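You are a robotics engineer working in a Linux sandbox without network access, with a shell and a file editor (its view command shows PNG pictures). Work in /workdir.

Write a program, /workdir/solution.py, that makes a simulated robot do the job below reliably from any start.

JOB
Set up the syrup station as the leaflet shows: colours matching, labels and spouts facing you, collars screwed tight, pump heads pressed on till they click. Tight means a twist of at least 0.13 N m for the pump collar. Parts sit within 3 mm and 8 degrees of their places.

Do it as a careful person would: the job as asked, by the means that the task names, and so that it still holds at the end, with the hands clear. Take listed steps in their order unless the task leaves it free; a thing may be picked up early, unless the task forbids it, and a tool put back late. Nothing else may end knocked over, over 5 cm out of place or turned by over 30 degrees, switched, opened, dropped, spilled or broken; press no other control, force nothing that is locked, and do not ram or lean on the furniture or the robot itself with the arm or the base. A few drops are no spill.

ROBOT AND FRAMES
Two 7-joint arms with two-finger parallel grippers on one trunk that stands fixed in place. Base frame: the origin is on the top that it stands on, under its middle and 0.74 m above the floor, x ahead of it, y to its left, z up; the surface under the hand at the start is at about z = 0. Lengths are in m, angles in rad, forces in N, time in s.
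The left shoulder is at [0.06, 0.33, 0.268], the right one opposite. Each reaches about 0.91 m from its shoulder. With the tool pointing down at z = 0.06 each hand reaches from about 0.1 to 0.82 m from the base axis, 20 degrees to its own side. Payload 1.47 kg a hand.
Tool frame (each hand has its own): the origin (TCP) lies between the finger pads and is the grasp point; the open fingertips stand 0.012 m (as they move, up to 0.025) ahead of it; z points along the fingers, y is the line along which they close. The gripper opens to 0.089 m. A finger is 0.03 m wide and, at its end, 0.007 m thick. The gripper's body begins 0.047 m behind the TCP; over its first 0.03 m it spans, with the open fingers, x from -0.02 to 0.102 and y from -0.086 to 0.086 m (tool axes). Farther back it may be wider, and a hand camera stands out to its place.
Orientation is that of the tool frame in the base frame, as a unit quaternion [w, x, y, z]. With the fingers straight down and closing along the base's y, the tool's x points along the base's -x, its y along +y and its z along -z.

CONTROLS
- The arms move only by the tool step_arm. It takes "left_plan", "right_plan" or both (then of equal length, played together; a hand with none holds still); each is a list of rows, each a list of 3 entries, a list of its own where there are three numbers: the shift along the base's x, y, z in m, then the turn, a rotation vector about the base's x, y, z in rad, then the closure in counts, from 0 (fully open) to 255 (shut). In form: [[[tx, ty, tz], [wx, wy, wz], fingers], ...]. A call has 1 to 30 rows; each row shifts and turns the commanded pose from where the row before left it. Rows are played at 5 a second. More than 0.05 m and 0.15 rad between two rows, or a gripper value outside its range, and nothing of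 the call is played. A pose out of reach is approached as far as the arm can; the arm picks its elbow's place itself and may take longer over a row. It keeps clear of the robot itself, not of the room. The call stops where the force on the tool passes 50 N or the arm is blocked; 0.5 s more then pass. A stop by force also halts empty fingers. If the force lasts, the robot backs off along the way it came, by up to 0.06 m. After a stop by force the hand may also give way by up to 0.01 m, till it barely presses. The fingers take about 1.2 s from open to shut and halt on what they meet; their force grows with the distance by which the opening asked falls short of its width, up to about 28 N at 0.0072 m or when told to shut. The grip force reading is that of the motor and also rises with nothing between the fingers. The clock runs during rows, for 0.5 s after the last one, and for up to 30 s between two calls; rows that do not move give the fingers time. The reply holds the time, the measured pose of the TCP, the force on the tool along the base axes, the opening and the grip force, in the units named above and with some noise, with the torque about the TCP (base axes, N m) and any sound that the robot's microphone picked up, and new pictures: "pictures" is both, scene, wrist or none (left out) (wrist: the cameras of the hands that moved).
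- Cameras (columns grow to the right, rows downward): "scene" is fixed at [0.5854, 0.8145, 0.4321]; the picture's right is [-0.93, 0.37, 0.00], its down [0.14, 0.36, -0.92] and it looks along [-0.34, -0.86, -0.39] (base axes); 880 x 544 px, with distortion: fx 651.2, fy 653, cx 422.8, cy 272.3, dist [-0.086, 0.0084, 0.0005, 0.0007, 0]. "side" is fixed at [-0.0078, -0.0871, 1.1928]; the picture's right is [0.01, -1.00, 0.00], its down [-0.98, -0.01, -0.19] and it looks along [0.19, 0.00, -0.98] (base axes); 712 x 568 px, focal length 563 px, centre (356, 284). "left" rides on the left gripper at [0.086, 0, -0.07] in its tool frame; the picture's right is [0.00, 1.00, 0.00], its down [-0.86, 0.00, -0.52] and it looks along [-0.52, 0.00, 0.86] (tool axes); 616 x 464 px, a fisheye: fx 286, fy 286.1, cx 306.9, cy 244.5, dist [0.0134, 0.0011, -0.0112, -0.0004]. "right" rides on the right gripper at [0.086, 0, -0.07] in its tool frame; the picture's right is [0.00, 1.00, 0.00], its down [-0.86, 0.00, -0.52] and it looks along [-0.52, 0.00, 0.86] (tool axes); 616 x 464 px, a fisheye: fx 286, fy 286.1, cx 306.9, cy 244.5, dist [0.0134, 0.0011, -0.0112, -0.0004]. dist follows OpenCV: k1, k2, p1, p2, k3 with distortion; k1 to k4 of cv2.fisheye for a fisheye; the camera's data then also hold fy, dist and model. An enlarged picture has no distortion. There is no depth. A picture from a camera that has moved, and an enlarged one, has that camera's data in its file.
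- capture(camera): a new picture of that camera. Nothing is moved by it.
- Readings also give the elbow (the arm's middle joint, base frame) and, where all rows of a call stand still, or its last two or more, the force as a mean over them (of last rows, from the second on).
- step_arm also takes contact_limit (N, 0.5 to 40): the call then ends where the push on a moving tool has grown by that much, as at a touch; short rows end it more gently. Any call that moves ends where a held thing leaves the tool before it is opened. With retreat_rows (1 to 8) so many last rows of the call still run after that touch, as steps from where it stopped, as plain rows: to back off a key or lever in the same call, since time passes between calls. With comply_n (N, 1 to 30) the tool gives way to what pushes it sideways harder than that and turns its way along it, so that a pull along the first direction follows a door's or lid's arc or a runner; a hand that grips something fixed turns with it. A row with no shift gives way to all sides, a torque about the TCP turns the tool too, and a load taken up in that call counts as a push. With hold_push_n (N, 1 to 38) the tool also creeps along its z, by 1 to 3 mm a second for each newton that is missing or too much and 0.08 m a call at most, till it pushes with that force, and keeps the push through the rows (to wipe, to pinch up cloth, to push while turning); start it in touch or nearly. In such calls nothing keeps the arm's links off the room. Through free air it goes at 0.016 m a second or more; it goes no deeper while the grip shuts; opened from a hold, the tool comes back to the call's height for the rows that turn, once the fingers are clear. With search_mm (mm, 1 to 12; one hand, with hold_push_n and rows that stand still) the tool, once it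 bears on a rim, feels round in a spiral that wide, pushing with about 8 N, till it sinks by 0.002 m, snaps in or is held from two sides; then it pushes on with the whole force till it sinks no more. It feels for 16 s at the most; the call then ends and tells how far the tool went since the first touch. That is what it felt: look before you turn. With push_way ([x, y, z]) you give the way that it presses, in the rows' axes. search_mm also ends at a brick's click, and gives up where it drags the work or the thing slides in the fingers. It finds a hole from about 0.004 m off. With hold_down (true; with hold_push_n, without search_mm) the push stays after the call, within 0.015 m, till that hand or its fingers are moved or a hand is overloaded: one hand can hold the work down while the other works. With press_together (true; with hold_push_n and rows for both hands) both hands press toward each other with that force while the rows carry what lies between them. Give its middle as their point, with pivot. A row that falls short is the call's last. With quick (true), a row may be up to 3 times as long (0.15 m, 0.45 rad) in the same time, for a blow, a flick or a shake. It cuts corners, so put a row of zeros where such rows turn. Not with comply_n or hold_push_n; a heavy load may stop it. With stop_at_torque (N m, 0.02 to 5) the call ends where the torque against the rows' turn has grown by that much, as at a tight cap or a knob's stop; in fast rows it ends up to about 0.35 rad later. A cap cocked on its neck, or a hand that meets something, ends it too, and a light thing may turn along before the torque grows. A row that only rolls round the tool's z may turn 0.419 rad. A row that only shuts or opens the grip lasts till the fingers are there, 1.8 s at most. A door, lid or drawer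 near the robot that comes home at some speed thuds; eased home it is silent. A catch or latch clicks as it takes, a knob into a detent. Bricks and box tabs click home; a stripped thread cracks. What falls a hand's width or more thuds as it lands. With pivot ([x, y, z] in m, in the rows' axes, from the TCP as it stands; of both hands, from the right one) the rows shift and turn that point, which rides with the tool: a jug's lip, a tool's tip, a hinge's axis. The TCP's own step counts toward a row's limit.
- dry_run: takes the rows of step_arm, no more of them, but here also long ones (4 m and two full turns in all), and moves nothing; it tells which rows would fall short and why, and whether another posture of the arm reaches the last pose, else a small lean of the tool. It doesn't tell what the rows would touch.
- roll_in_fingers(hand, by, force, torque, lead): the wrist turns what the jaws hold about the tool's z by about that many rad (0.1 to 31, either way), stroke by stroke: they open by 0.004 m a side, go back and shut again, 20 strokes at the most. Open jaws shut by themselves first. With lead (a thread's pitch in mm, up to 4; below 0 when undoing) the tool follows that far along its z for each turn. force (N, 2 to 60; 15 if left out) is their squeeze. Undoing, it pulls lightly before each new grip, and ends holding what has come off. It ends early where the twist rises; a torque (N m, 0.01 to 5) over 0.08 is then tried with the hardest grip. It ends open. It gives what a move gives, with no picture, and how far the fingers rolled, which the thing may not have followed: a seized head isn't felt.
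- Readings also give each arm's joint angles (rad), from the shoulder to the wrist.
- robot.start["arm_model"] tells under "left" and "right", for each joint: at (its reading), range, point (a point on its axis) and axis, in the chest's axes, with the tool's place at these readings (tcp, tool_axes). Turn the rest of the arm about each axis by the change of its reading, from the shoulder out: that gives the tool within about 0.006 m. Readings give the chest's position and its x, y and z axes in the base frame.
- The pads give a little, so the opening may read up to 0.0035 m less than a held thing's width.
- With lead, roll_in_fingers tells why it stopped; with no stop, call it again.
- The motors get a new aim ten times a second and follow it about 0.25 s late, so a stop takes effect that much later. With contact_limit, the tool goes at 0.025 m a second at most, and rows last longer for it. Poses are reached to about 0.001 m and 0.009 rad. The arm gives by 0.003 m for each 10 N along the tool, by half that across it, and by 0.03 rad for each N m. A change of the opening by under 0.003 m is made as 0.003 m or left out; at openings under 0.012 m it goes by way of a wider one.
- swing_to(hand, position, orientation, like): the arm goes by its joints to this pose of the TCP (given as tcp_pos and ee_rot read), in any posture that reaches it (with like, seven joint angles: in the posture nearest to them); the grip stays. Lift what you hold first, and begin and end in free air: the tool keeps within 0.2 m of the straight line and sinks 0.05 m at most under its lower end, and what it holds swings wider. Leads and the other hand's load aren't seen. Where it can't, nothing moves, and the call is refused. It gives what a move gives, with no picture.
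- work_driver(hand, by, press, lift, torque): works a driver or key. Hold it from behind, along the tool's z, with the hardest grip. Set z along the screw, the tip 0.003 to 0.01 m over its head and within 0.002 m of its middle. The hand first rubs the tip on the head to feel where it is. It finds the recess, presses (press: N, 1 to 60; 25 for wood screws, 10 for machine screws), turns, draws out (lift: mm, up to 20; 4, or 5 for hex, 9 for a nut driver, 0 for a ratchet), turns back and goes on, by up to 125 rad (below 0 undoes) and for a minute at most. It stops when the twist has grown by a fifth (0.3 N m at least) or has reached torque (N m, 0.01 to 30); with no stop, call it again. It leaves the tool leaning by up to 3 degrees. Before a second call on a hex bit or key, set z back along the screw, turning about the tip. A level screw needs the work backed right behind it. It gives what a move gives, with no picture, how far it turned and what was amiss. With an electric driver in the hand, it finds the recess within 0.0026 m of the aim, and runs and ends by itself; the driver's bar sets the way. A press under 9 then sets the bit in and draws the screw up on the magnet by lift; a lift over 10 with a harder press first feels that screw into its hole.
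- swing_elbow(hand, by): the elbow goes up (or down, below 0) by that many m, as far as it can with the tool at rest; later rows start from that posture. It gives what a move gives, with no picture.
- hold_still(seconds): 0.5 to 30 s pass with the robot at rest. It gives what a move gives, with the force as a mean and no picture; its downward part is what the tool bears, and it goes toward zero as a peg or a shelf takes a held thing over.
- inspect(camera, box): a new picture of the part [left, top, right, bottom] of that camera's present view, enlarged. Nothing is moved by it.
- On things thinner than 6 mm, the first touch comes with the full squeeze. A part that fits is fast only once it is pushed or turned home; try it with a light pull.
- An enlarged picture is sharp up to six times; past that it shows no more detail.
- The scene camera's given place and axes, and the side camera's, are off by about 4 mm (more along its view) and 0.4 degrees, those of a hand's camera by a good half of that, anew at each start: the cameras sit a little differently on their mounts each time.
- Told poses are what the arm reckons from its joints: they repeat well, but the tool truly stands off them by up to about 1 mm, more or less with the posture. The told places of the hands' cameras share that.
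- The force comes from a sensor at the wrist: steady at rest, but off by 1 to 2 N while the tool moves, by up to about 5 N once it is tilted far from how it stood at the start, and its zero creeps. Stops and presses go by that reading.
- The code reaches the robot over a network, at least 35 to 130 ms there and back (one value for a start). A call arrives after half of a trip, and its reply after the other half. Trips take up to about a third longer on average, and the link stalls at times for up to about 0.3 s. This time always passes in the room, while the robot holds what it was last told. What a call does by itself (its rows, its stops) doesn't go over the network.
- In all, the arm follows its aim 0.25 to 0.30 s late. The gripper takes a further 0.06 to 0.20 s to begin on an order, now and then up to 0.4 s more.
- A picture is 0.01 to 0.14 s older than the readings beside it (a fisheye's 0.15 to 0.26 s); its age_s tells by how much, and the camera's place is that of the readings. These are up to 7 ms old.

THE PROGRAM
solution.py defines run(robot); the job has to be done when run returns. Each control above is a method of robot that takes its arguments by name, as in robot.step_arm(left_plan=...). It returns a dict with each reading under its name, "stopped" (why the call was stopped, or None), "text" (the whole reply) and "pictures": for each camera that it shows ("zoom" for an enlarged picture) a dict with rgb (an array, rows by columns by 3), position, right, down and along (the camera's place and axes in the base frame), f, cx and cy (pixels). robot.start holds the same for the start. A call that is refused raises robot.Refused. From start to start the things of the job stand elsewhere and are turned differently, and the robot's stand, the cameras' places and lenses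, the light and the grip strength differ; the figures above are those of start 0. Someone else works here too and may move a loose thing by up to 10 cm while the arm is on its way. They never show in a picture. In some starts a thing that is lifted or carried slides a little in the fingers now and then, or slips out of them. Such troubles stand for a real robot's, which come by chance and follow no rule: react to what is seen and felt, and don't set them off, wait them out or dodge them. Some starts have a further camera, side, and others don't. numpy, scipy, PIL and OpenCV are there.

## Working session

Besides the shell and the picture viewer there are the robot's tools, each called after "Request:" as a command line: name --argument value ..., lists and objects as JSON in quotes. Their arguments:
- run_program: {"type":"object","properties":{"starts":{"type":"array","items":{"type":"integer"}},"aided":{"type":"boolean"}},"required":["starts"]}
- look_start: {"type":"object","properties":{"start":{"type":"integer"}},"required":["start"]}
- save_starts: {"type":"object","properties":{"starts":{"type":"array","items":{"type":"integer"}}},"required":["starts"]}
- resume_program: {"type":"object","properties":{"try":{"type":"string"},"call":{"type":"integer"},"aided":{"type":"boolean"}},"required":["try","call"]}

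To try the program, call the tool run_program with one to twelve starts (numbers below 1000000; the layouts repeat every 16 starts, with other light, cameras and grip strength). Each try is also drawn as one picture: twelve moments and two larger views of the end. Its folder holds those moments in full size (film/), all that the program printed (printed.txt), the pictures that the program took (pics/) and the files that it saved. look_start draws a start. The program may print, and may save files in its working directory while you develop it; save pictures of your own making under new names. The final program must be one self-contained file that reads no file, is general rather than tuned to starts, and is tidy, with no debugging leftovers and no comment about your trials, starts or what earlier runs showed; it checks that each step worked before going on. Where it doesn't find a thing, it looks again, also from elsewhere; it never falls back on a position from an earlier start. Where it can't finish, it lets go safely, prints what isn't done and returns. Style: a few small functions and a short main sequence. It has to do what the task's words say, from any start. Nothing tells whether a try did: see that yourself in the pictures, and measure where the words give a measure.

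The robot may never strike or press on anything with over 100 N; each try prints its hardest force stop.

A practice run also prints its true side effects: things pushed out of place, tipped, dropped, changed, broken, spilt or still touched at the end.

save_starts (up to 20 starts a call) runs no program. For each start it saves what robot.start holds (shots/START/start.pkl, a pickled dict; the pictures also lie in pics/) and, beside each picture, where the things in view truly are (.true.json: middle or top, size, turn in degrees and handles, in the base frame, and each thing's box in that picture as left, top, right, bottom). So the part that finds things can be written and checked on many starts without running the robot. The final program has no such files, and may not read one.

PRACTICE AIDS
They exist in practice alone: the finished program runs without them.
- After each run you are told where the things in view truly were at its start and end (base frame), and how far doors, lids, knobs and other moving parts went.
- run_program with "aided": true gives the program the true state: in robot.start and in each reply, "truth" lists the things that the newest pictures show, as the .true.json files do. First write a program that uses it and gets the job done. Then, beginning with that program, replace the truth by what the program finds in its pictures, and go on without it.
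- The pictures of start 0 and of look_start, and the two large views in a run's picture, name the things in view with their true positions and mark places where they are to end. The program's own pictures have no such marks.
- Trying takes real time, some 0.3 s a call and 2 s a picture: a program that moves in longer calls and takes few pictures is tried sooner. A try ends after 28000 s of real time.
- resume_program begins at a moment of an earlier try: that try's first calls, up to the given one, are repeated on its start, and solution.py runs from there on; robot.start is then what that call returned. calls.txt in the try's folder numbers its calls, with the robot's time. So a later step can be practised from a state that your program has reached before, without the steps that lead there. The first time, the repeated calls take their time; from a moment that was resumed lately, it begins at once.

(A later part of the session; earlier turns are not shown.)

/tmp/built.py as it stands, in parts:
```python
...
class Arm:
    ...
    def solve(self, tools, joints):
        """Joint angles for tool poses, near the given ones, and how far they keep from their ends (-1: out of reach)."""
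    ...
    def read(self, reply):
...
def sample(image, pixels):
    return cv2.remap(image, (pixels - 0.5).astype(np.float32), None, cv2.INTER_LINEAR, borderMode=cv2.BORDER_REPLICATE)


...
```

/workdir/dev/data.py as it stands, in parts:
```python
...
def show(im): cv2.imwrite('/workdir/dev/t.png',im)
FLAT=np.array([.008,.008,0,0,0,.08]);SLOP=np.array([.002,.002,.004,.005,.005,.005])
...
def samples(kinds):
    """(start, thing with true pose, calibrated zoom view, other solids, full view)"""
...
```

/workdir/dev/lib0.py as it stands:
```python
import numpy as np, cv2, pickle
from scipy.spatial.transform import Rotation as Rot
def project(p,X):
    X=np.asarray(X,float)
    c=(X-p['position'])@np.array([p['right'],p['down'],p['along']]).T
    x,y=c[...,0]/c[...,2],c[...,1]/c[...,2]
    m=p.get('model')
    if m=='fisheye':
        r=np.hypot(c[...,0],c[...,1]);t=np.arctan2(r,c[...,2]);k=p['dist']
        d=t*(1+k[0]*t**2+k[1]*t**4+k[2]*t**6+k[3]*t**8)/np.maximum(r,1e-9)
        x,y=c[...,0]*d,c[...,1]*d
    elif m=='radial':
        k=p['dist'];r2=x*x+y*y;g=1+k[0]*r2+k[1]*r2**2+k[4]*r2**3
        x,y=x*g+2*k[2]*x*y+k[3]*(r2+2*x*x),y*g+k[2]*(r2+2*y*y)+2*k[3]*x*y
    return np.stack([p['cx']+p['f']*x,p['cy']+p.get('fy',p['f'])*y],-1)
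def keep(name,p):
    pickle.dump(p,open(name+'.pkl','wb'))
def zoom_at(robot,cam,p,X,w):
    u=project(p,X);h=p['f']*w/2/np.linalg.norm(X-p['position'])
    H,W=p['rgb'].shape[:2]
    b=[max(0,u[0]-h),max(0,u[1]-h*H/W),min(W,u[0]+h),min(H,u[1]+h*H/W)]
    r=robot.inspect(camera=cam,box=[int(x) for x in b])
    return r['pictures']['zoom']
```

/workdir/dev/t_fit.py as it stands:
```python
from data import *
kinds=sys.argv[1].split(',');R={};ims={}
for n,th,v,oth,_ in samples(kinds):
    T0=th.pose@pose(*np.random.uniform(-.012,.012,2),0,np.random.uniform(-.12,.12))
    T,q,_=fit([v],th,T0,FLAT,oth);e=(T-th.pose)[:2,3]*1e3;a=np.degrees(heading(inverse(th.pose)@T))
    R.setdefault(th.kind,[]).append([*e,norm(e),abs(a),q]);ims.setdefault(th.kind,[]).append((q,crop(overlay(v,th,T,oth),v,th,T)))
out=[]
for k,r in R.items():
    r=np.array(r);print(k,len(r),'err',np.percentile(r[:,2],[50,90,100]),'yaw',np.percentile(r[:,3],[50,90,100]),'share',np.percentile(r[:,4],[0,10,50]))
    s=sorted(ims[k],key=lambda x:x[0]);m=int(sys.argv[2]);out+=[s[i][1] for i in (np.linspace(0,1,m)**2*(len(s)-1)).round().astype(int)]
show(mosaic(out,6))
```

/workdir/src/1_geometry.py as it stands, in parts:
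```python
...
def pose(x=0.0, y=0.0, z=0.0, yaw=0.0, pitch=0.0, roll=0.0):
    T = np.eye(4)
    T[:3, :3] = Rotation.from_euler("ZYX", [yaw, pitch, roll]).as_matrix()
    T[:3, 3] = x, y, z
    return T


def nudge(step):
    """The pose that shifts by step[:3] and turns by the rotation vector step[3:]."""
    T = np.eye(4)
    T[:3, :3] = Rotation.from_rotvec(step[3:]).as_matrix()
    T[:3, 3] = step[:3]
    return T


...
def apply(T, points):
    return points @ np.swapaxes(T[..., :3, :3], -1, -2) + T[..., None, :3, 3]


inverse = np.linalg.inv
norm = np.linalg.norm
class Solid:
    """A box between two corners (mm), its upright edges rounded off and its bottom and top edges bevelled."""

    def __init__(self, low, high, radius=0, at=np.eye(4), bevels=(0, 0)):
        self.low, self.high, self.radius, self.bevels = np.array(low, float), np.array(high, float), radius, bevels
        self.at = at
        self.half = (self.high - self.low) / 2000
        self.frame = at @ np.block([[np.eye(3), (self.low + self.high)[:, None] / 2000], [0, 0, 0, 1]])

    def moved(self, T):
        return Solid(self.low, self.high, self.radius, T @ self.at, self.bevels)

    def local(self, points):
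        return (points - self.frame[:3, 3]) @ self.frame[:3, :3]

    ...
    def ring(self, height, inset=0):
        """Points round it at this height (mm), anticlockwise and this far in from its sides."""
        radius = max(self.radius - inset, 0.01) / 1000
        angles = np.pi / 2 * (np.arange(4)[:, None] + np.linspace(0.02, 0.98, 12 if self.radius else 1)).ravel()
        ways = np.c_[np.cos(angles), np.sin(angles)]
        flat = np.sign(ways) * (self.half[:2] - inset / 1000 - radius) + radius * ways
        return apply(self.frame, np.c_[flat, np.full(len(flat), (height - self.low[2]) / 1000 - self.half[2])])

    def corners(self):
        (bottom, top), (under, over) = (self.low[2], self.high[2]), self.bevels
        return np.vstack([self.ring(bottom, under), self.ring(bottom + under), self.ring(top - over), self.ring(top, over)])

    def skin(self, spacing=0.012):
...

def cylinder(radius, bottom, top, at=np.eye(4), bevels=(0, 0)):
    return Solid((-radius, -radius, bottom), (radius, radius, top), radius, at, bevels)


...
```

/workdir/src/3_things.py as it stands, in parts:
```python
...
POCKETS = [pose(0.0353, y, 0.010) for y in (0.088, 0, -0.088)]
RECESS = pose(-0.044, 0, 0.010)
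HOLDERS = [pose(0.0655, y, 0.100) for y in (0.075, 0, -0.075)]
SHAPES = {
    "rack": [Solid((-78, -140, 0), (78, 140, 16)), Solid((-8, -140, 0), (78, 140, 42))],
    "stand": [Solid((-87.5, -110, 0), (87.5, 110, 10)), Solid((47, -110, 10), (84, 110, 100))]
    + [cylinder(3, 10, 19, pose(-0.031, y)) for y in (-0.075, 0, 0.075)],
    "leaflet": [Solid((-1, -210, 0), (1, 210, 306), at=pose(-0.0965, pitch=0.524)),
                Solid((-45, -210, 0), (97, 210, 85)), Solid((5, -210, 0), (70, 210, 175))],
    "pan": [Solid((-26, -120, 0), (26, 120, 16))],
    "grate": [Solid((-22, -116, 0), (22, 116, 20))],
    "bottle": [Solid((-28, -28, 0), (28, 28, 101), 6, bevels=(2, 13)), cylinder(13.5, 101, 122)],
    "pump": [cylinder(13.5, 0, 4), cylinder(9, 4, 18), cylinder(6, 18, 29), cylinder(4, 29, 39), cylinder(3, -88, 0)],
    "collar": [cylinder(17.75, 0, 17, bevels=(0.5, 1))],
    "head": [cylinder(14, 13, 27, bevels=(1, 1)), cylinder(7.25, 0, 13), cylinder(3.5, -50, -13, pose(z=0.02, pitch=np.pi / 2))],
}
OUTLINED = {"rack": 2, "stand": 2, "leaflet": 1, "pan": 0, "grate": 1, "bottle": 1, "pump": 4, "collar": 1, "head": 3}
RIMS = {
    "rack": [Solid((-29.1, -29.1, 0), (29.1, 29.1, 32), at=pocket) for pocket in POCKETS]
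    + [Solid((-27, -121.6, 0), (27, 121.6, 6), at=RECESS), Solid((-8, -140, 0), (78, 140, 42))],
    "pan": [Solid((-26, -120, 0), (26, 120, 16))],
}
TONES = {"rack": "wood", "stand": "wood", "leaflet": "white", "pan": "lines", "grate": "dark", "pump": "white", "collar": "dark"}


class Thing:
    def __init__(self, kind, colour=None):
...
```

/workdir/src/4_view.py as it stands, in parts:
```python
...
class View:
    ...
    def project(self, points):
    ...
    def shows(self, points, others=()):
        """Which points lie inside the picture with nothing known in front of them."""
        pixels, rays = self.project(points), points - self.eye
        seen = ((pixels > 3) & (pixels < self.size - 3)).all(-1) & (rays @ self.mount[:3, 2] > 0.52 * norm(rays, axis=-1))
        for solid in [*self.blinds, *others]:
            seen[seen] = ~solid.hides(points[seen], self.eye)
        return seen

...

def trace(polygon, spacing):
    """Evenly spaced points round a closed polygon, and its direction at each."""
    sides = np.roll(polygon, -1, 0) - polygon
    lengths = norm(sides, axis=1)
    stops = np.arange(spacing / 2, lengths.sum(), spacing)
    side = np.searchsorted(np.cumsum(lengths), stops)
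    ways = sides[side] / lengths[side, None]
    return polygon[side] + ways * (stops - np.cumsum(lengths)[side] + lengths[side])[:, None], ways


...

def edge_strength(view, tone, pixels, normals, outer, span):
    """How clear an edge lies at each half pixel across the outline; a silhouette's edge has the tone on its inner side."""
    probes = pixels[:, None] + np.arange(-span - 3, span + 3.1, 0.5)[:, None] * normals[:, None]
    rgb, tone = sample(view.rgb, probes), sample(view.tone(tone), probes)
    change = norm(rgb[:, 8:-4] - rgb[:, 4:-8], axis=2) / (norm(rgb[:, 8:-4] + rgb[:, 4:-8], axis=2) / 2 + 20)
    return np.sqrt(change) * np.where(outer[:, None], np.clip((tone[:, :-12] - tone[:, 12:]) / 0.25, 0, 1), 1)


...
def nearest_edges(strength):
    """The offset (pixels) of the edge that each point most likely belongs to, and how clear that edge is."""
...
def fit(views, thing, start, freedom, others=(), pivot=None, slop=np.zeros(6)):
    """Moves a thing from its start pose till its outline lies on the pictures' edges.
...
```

View /workdir/dev/t.png

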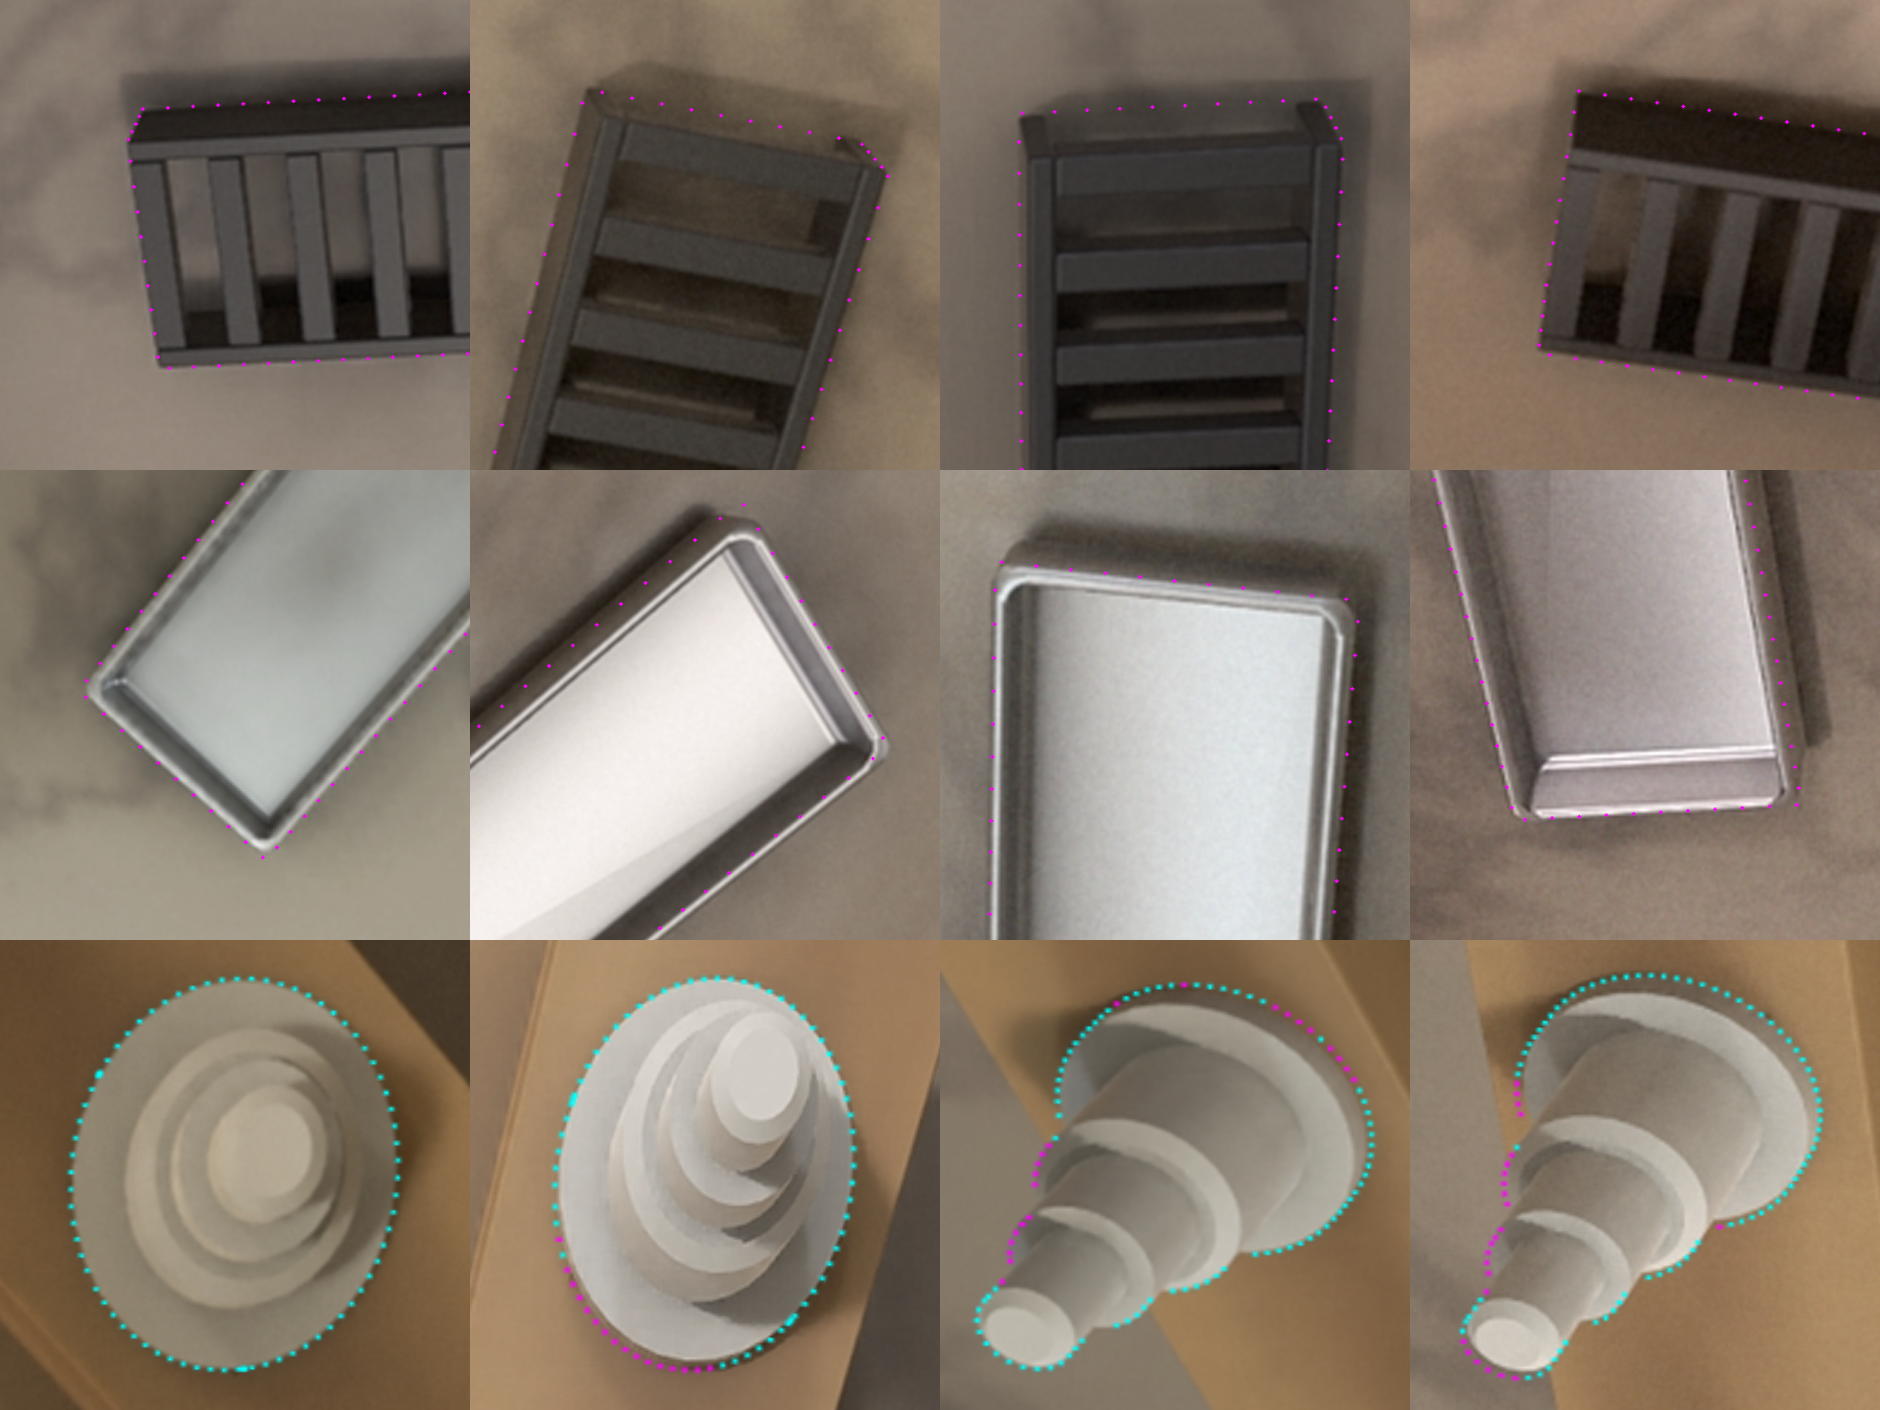

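```bash
cd /workdir; python - <<'E'
s=open('src/1_geometry.py').read()
s=s.replace('''    """A box between two corners (mm), its upright edges rounded off and its bottom and top edges bevelled."""

    def __init__(self, low, high, radius=0, at=np.eye(4), bevels=(0, 0)):
        self.low, self.high, self.radius, self.bevels = np.array(low, float), np.array(high, float), radius, bevels
        self.at = at
''','''    """A box between two corners (mm) with its upright edges rounded off. Its profile gives heights and insets there."""

    def __init__(self, low, high, radius=0, at=np.eye(4), profile=None):
        self.low, self.high, self.radius, self.at = np.array(low, float), np.array(high, float), radius, at
        self.profile = profile or [(low[2], 0), (high[2], 0)]
''').replace("T @ self.at, self.bevels)","T @ self.at, self.profile)")
s=s.replace('''        (bottom, top), (under, over) = (self.low[2], self.high[2]), self.bevels
        return np.vstack([self.ring(bottom, under), self.ring(bottom + under), self.ring(top - over), self.ring(top, over)])
''','''        return np.vstack([self.ring(*level) for level in self.profile])
''')
s=s.replace('''def cylinder(radius, bottom, top, at=np.eye(4), bevels=(0, 0)):
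    return Solid((-radius, -radius, bottom), (radius, radius, top), radius, at, bevels)
''','''def block(x, y, bottom, top, radius=0, at=np.eye(4), profile=None):
    return Solid((-x, -y, bottom), (x, y, top), radius, at, profile)


def cylinder(radius, bottom, top, at=np.eye(4), bevel=0):
    return block(radius, radius, bottom, top, radius, at, [(bottom, 0), (top - bevel, 0), (top, bevel)])
''')
open('src/1_geometry.py','w').write(s)
s=open('src/3_things.py').read()
a=s.index('SHAPES = {');b=s.index('TONES =')
s=s[:a]+'''SHAPES = {
    "rack": [block(78, 140, 0, 16), Solid((-8, -140, 0), (78, 140, 42))],
    "stand": [block(87.5, 110, 0, 10), Solid((47, -110, 10), (84, 110, 100))]
    + [cylinder(3, 10, 19, pose(-0.031, y)) for y in (-0.075, 0, 0.075)],
    "leaflet": [block(1, 210, 0, 306, at=pose(-0.0965, pitch=0.524)),
                Solid((-45, -210, 0), (97, 210, 85)), Solid((5, -210, 0), (70, 210, 175))],
    "pan": [block(26, 120, 0, 16, 4)],
    "grate": [block(22, 116, 16, 20)] + [block(1.75, 116, 0, 20, at=pose(x)) for x in (-0.02025, 0.02025)],
    "bottle": [block(28, 28, 0, 101, 6, profile=[(0, 2), (3, 0), (80, 0), (88, 2), (101, 14)]), cylinder(13.5, 101, 122)],
    "pump": [cylinder(13.5, 0, 4), cylinder(9, 4, 18), cylinder(6, 18, 29), cylinder(4, 29, 39, bevel=0.8),
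             cylinder(7.5, -40, 0), cylinder(3, -88, -40)],
    "collar": [cylinder(17.75, 0, 17, bevel=2.5)],
    "head": [cylinder(14, 13, 27, bevel=2), cylinder(7.25, 0, 13), cylinder(3.5, -50, -13, pose(z=0.02, pitch=np.pi / 2))],
}
OUTLINED = {"rack": 2, "stand": 2, "leaflet": 1, "pan": 0, "grate": 3, "bottle": 1, "pump": 4, "collar": 1, "head": 3}
RIMS = {
    "rack": [block(29.1, 29.1, 0, 32, at=pocket) for pocket in POCKETS] + [block(27, 121.6, 0, 6, at=RECESS), SHAPES["rack"][1]],
    "pan": [block(26, 120, 0, 16, 4), block(23.5, 117.5, 0, 16, 3)],
    "bottle": [cylinder(13.5, 0, 122), cylinder(9, 0, 122), block(14, 14, 0, 101, 3)],
    "pump": SHAPES["pump"][:4],
    "collar": [cylinder(9.5, 0, 17)],
}
'''+s[b:]
open('src/3_things.py','w').write(s)
s=open('src/4_view.py').read()
a=s.index('def trace(');b=s.index('def edge_strength')
s=s[:a]+'''def trace(polygon, eye, spacing):
    """Points round a closed polygon, evenly spaced as seen from the eye, and its direction at each."""
    sides, rays = np.roll(polygon, -1, 0) - polygon, polygon - eye
    lengths = norm(np.cross(sides, rays), axis=1) / norm(rays, axis=1) + 1e-12
    stops = np.arange(spacing / 2, lengths.sum(), spacing)
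    side = np.searchsorted(np.cumsum(lengths), stops)
    ways = sides[side] / lengths[side, None]
    return polygon[side] + ways * (stops - np.cumsum(lengths)[side] + lengths[side])[:, None], ways


def outline(view, kind, T, others):
    """Points on the lines that a thing at pose T shows, their pixels and normals, and which ones bound its silhouette."""
    solids = [solid.moved(T) for solid in SHAPES[kind]]
    spacing = max(norm(solids[0].half) / 30, 0.001)
    flatten = lambda points: (local := (points - view.eye) @ view.camera[:3, :3])[:, :2] / np.maximum(local[:, 2:], 0.01)
    clouds = [solid.corners() for solid in solids[:OUTLINED[kind]]]
    hulls = [ConvexHull(flatten(cloud), qhull_options="QJ") for cloud in clouds]
    lines = []
    for cloud, hull in zip(clouds, hulls):
        points, ways = trace(cloud[hull.vertices], view.eye, spacing)
        free = view.shows(points, solids[OUTLINED[kind]:] if kind == "bottle" else ())
        for other in hulls:
            free &= other is hull or (np.c_[flatten(points), free] @ other.equations.T).max(1) > -1e-4
        lines.append((points[free], ways[free], free[free]))
    for rim in RIMS.get(kind, ()):
        points, ways = trace(rim.moved(T).ring(*rim.profile[-1]), view.eye, spacing)
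        free = view.shows(points + 0.001 * T[:3, 2], solids)
        lines.append((points[free], ways[free], ~free[free]))
    points, ways, outer = (np.concatenate(column) for column in zip(*lines))
    seen = view.shows(points, others)
    pixels = view.project(points[seen])
    normals = (view.project((points + 1e-4 * ways)[seen]) - pixels)[:, ::-1] * [1, -1]
    return apply(inverse(T), points[seen]), pixels, normals / (norm(normals, axis=1, keepdims=True) + 1e-12), outer[seen]


'''+s[b:]
open('src/4_view.py','w').write(s)
E
cd dev; cat > t_shape.py <<'E'
from data import *
kind=sys.argv[1]
def bottle(p):
    SHAPES['bottle']=[block(28,28,0,p['top'],p['r'],profile=[(0,p['i0']),(p['z0'],p['w']),(p['z1'],p['w']),(p['z2'],p['i2']),(p['top'],28-p['sq'])]),cylinder(p['ro'],p['top'],p['zt'])]
    RIMS['bottle']=[cylinder(p['ro'],0,p['zt']),cylinder(p['ri'],0,p['zt']),block(p['sq'],p['sq'],0,p['top'],p['sr'])]
def pan(p):
    RIMS['pan']=[block(26-p['o'],120-p['o'],0,16,p['r']),block(26-p['i'],120-p['i'],0,p['zi'],p['ri'])]
def grate(p):
    SHAPES['grate']=[block(p['x'],p['y'],p['z'],20)]+[block(p['t']/2,p['y'],0,20,at=pose(s*(p['x']-p['t']/2)/1e3)) for s in(-1,1)]
def pump(p):
    SHAPES['pump'][:4]=RIMS['pump']=[cylinder(p['r0'],0,p['z0']),cylinder(p['r1'],p['z0'],p['z1']),cylinder(p['r2'],p['z1'],p['z2']),cylinder(p['r3'],p['z2'],p['z3'],bevel=p['b'])]
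def collar(p):
    SHAPES['collar']=[block(p['r'],p['r'],0,p['z'],p['r'],profile=[(0,p['i0']),(p['z0'],0),(p['z1'],0),(p['z'],p['i1'])])];RIMS['collar']=[cylinder(p['h'],0,p['z'])]
def head(p):
    SHAPES['head']=[block(p['r'],p['r'],p['z0'],p['z'],p['r'],profile=[(p['z0'],p['i0']),(p['z0']+p['i0'],0),(p['z1'],0),(p['z'],p['i1'])]),cylinder(p['rs'],0,p['z0']),cylinder(p['sr'],-p['sl'],-12,pose(z=p['sz']/1e3,pitch=np.pi/2)),cylinder(p['tr'],0,p['tl'],pose(-p['tx']/1e3,0,p['sz']/1e3,pitch=np.pi+p['ta']/20))];OUTLINED['head']=4
P=dict(bottle=dict(top=101,r=6,i0=2,z0=3,w=0,z1=80,z2=88,i2=2,sq=14,sr=3,ro=13.5,ri=9,zt=122),pan=dict(o=0,r=4,i=2.5,zi=16,ri=3),grate=dict(x=22,y=116,z=16,t=3.5),
 pump=dict(r0=13.5,z0=4,r1=9,z1=18,r2=6,z2=29,r3=4,z3=39,b=.8),collar=dict(r=17.75,z=17,i0=.5,z0=1,z1=14.5,i1=2.5,h=9.5),head=dict(r=14,z0=13,z=27,i0=1,z1=25,i1=2,rs=7.25,sr=3.5,sl=50,sz=20,tr=3.5,tl=9,tx=50,ta=10))[kind]
build=globals()[kind];build(P)
D=[[th,v,oth,fit([v],th,th.pose,FLAT*.25,oth)[0]] for n,th,v,oth,_ in samples([kind]) if not th.tilt][:26]
def score(p,update=False):
    build(p);tot=[]
    for d in D:
        th,v,oth,T=d;pts,u,N,o=outline(v,kind,T,oth)
        if len(u)<12: continue
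        mm=v.picture['f']/norm(T[:3,3]-v.eye)/1e3;near=max(.8,.35*mm)
        off,cl=nearest_edges(edge_strength(v,th.tone,u,N,o,np.ceil(2*near+2)))
        J=np.array([((v.project(apply(T@nudge(1e-4*np.eye(6)[k]),pts))-u)*N).sum(1) for k in(0,1,5)])*np.array([[10],[10],[100]]);st=np.zeros(3)
        for _ in range(4):
            w=cl/(1+((off-st@J)/near/1.5)**2)**2;st=np.linalg.solve(J*w@J.T+np.eye(3),J*w@off)
        tot.append(np.mean(cl/(1+((off-st@J)/near)**2)))
        if update: d[3]=T@nudge(np.array([st[0]/1e3,st[1]/1e3,0,0,0,st[2]/100]))
    return np.mean(tot)
for step in (1,1,.5,.5,.25):
    score(P,True);best=score(P)
    for k in P:
        for s in(step,-step):
            s*=2 if k in('z1','z2','ta') and kind in('bottle','head') else 1;moved=False
            while (x:=score({**P,k:P[k]+s}))>best+3e-4 and P[k]+s>=0: best=x;P[k]+=s;moved=True
            if moved: break
    print(kind,round(best,3),P,flush=True)
print(kind,'err',np.percentile([norm((d[3]-d[0].pose)[:2,3])*1e3 for d in D],[50,90,100]))
E
export OMP_NUM_THREADS=1 OPENBLAS_NUM_THREADS=1; (for k in bottle pan grate; do python t_shape.py $k | tail -2; done) & (for k in pump collar head; do python t_shape.py $k | tail -2; done); wait
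```

```text
bottle 0.618 {'top': 103.5, 'r': 9, 'i0': 2.25, 'z0': 2.5, 'w': 0, 'z1': 86, 'z2': 92, 'i2': 2.25, 'sq': 13.25, 'sr': 3, 'ro': 13.25, 'ri': 9, 'zt': 122}
bottle err [1.464 2.811 3.474]
pump 0.689 {'r0': 13.5, 'z0': 4, 'r1': 9, 'z1': 18, 'r2': 6.25, 'z2': 28.75, 'r3': 4.75, 'z3': 39, 'b': 0.55}
pump err [0.877 1.822 1.964]
pan 0.705 {'o': 0.5, 'r': 2.5, 'i': 2.5, 'zi': 16.25, 'ri': 3.25}
pan err [0.942 2.183 3.064]
grate 0.777 {'x': 21.75, 'y': 116, 'z': 14.75, 't': 3.0}
grate err [1.526 3.972 4.599]
collar 0.791 {'r': 17.75, 'z': 16.75, 'i0': 0.5, 'z0': 0, 'z1': 14.75, 'i1': 2.0, 'h': 9.75}
collar err [1.532 2.738 4.398]
head 0.793 {'r': 14, 'z0': 13.75, 'z': 27, 'i0': 1, 'z1': 25, 'i1': 2, 'rs': 7.5, 'sr': 3.5, 'sl': 49, 'sz': 19.75, 'tr': 3.5, 'tl': 0.5, 'tx': 49.75, 'ta': 8}
head err [1.37  2.03  3.103]
```

```bash
cd /workdir; python - <<'E'
s=open('src/3_things.py').read()
a=s.index('    "pan": [block(26, 120, 0, 16, 4)],');b=s.index('TONES =')
s=s[:a]+'''    "pan": [block(25.5, 119.5, 0, 16, 3)],
    "grate": [block(22, 116, 15, 20)] + [block(1.5, 116, 0, 20, at=pose(x)) for x in (-0.0205, 0.0205)],
    "bottle": [block(28, 28, 0, 103.5, 8, profile=[(0, 2), (2.5, 0), (86, 0), (92, 2), (103.5, 14.5)]), cylinder(13.3, 103.5, 122)],
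    "pump": [cylinder(13.5, 0, 4), cylinder(9, 4, 18), cylinder(6.2, 18, 29), cylinder(4.5, 29, 39, bevel=0.6),
             cylinder(7.5, -40, 0), cylinder(3, -88, -40)],
    "collar": [cylinder(17.75, 0, 17, bevel=2.2)],
    "head": [cylinder(14, 14, 27, bevel=2), cylinder(7.5, 0, 14), cylinder(3.5, -49, -12, pose(z=0.02, pitch=np.pi / 2))],
}
OUTLINED = {"rack": 2, "stand": 2, "leaflet": 1, "pan": 0, "grate": 3, "bottle": 1, "pump": 4, "collar": 1, "head": 3}
RIMS = {
    "rack": [block(29.1, 29.1, 0, 32, at=pocket) for pocket in POCKETS] + [block(27, 121.6, 0, 6, at=RECESS), SHAPES["rack"][1]],
    "pan": SHAPES["pan"] + [block(23.5, 117.5, 0, 16, 3)],
    "bottle": [cylinder(13.3, 0, 122), cylinder(9, 0, 122), block(13.3, 13.3, 0, 103.5, 3)],
    "pump": SHAPES["pump"][:4],
    "collar": [cylinder(9.7, 0, 17)],
}
'''+s[b:]
open('src/3_things.py','w').write(s)
E
cd dev; export OMP_NUM_THREADS=1 OPENBLAS_NUM_THREADS=1; time python t_fit.py pan,grate,collar,head,bottle,pump,stand 4
```

```text
grate 14 err [ 1.348  7.606 17.857] yaw [0.169 0.416 0.546] share [0.476 0.584 0.785]
collar 26 err [1.318 2.505 4.092] yaw [3.43  5.823 6.269] share [0.92  0.938 0.978]
bottle 34 err [1.304 2.627 3.619] yaw [0.844 2.552 3.834] share [0.502 0.609 0.76 ]
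pan 13 err [1.387 2.29  2.436] yaw [0.18  0.388 0.506] share [0.592 0.771 0.934]
stand 5 err [1.081 1.682 1.803] yaw [0.041 0.132 0.144] share [0.771 0.772 0.862]
pump 24 err [0.926 1.912 5.937] yaw [3.    5.98  6.745] share [0.446 0.786 0.824]
head 41 err [ 1.431  3.173 12.28 ] yaw [0.23  0.742 2.099] share [0.    0.795 0.922]
real	0m20.134s
user	0m18.867s
sys	0m1.293s
```

View /workdir/dev/t.png

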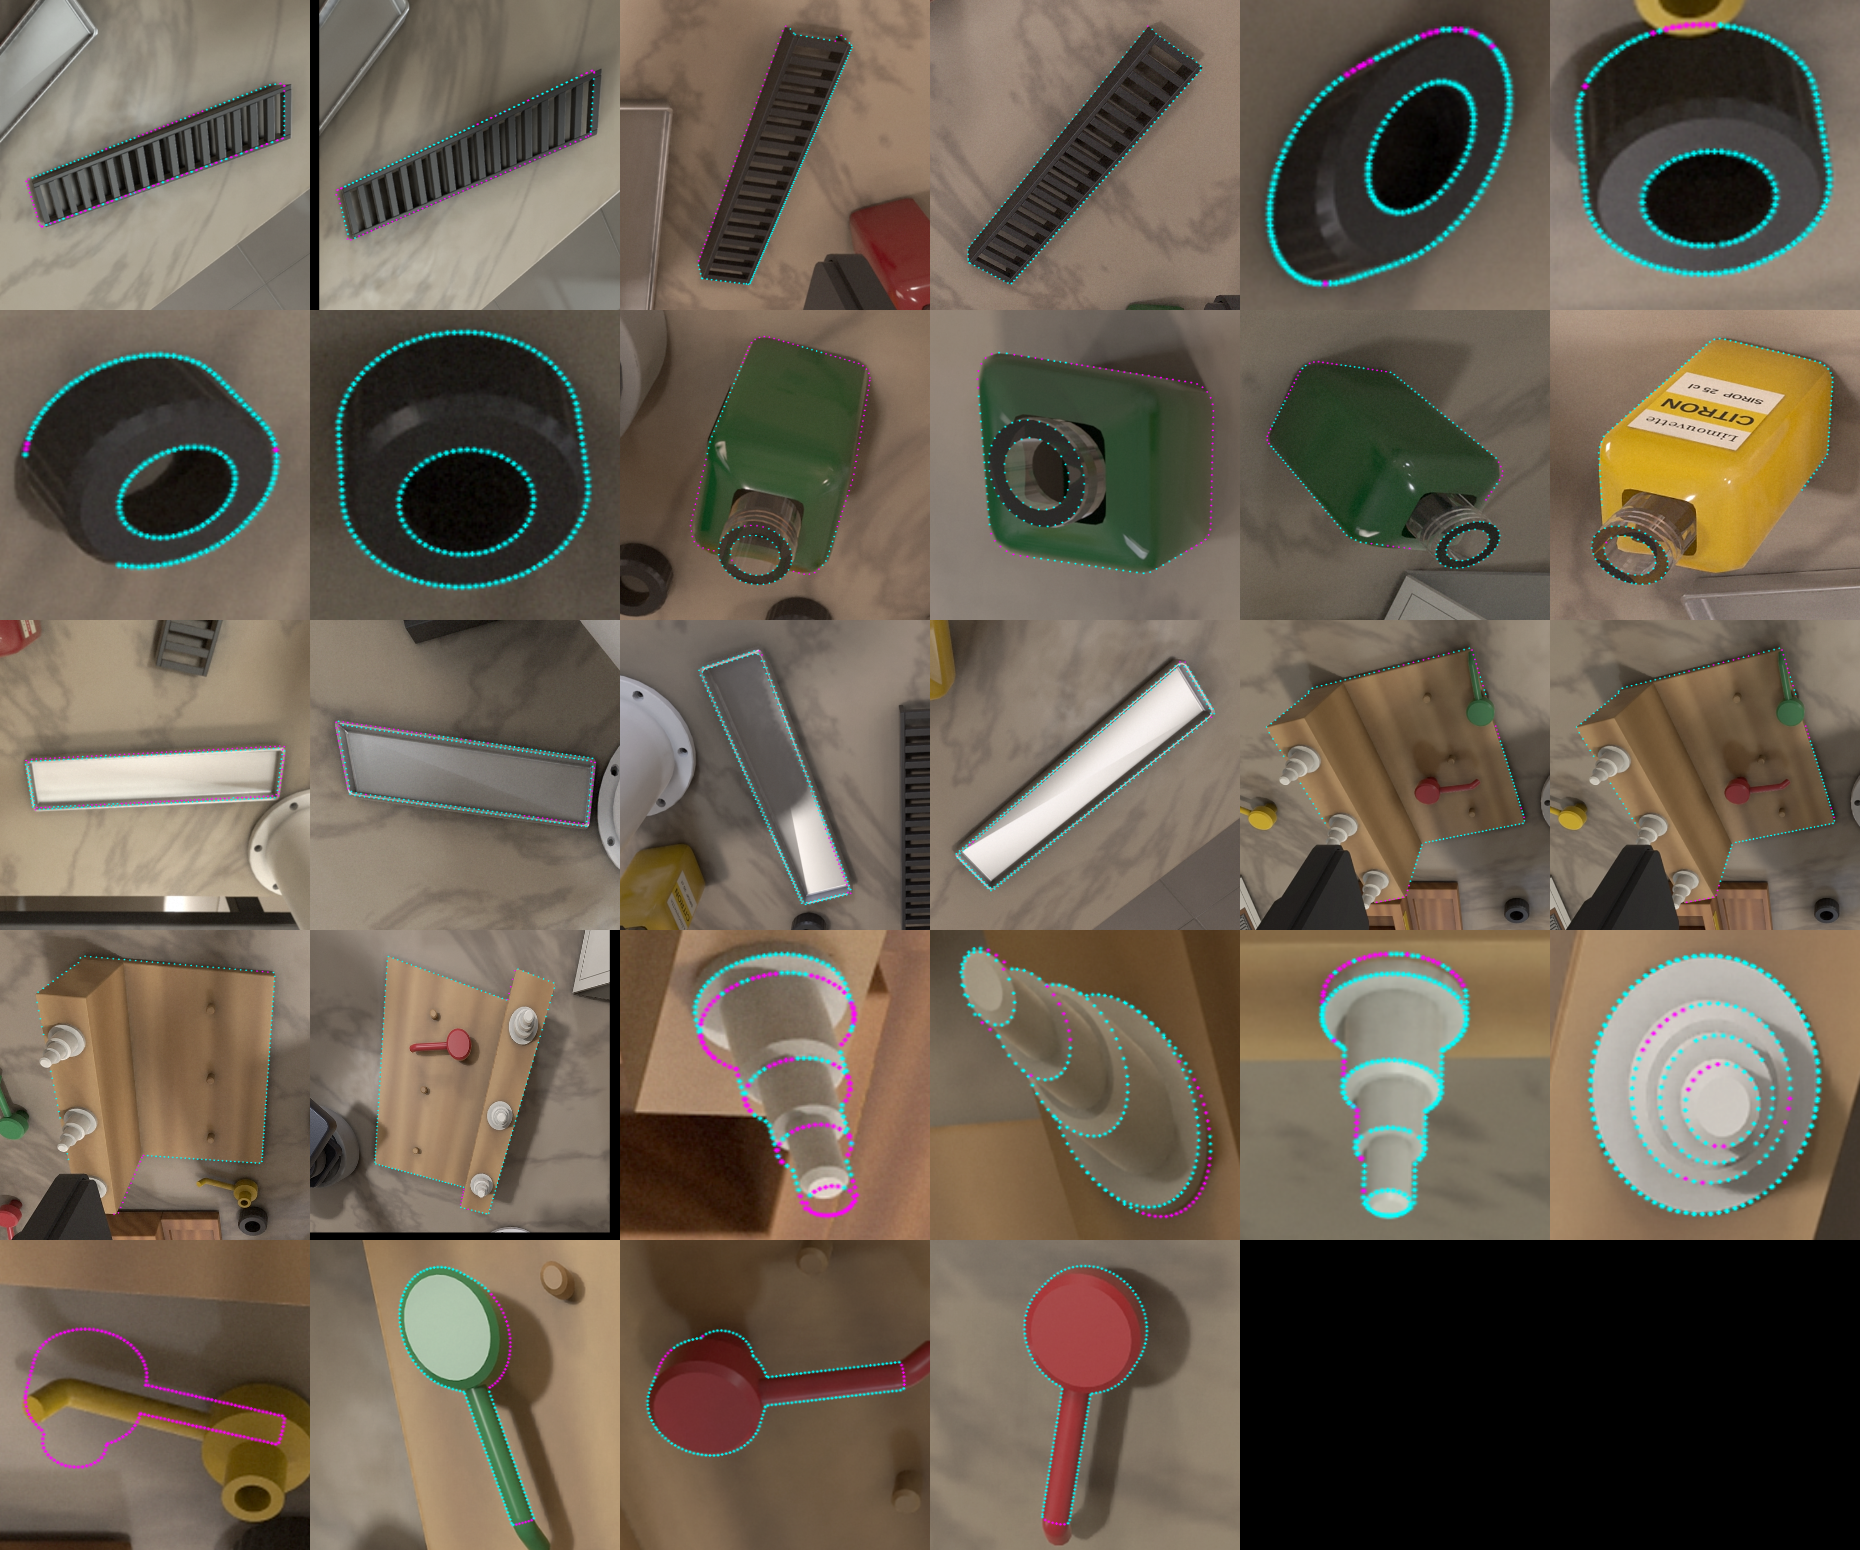

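```bash
cd /workdir/dev; export OMP_NUM_THREADS=1 OPENBLAS_NUM_THREADS=1; python - <<'E'
from data import *
from viz import plane
out=[]
for n,th,v,oth,_ in list(samples(['grate']))[:14:3]:
    T=fit([v],th,th.pose,FLAT*.3,oth)[0]
    ys=np.arange(-.125,.125,.0002);xs=np.arange(-.03,.03,.0002)
    P=np.stack(np.broadcast_arrays(xs[:,None],ys[None],.02),-1);im=sample(v.rgb,v.project(apply(T,P)))
    im=np.clip(255*(im[:,:,::-1]/255)**.55,0,255).astype(np.uint8).copy()
    for y in range(-120,121,10): cv2.line(im,(int((y+125)*5),0),(int((y+125)*5),25),(0,255,255),1);cv2.putText(im,str(y),(int((y+125)*5)+1,12),0,.35,(0,255,255))
    out.append(im)
show(np.vstack(out[:4]))
E
sed -i "s/tl=9,tx=50,ta=10/tl=11,tx=48,ta=15/" t_shape.py; python t_shape.py head | tail -2
```

```text
head 0.799 {'r': 14, 'z0': 13.75, 'z': 27, 'i0': 1, 'z1': 25, 'i1': 2, 'rs': 7.5, 'sr': 3.5, 'sl': 47.75, 'sz': 19.5, 'tr': 3.5, 'tl': 12.5, 'tx': 48, 'ta': 15}
head err [1.371 2.069 3.09 ]
```

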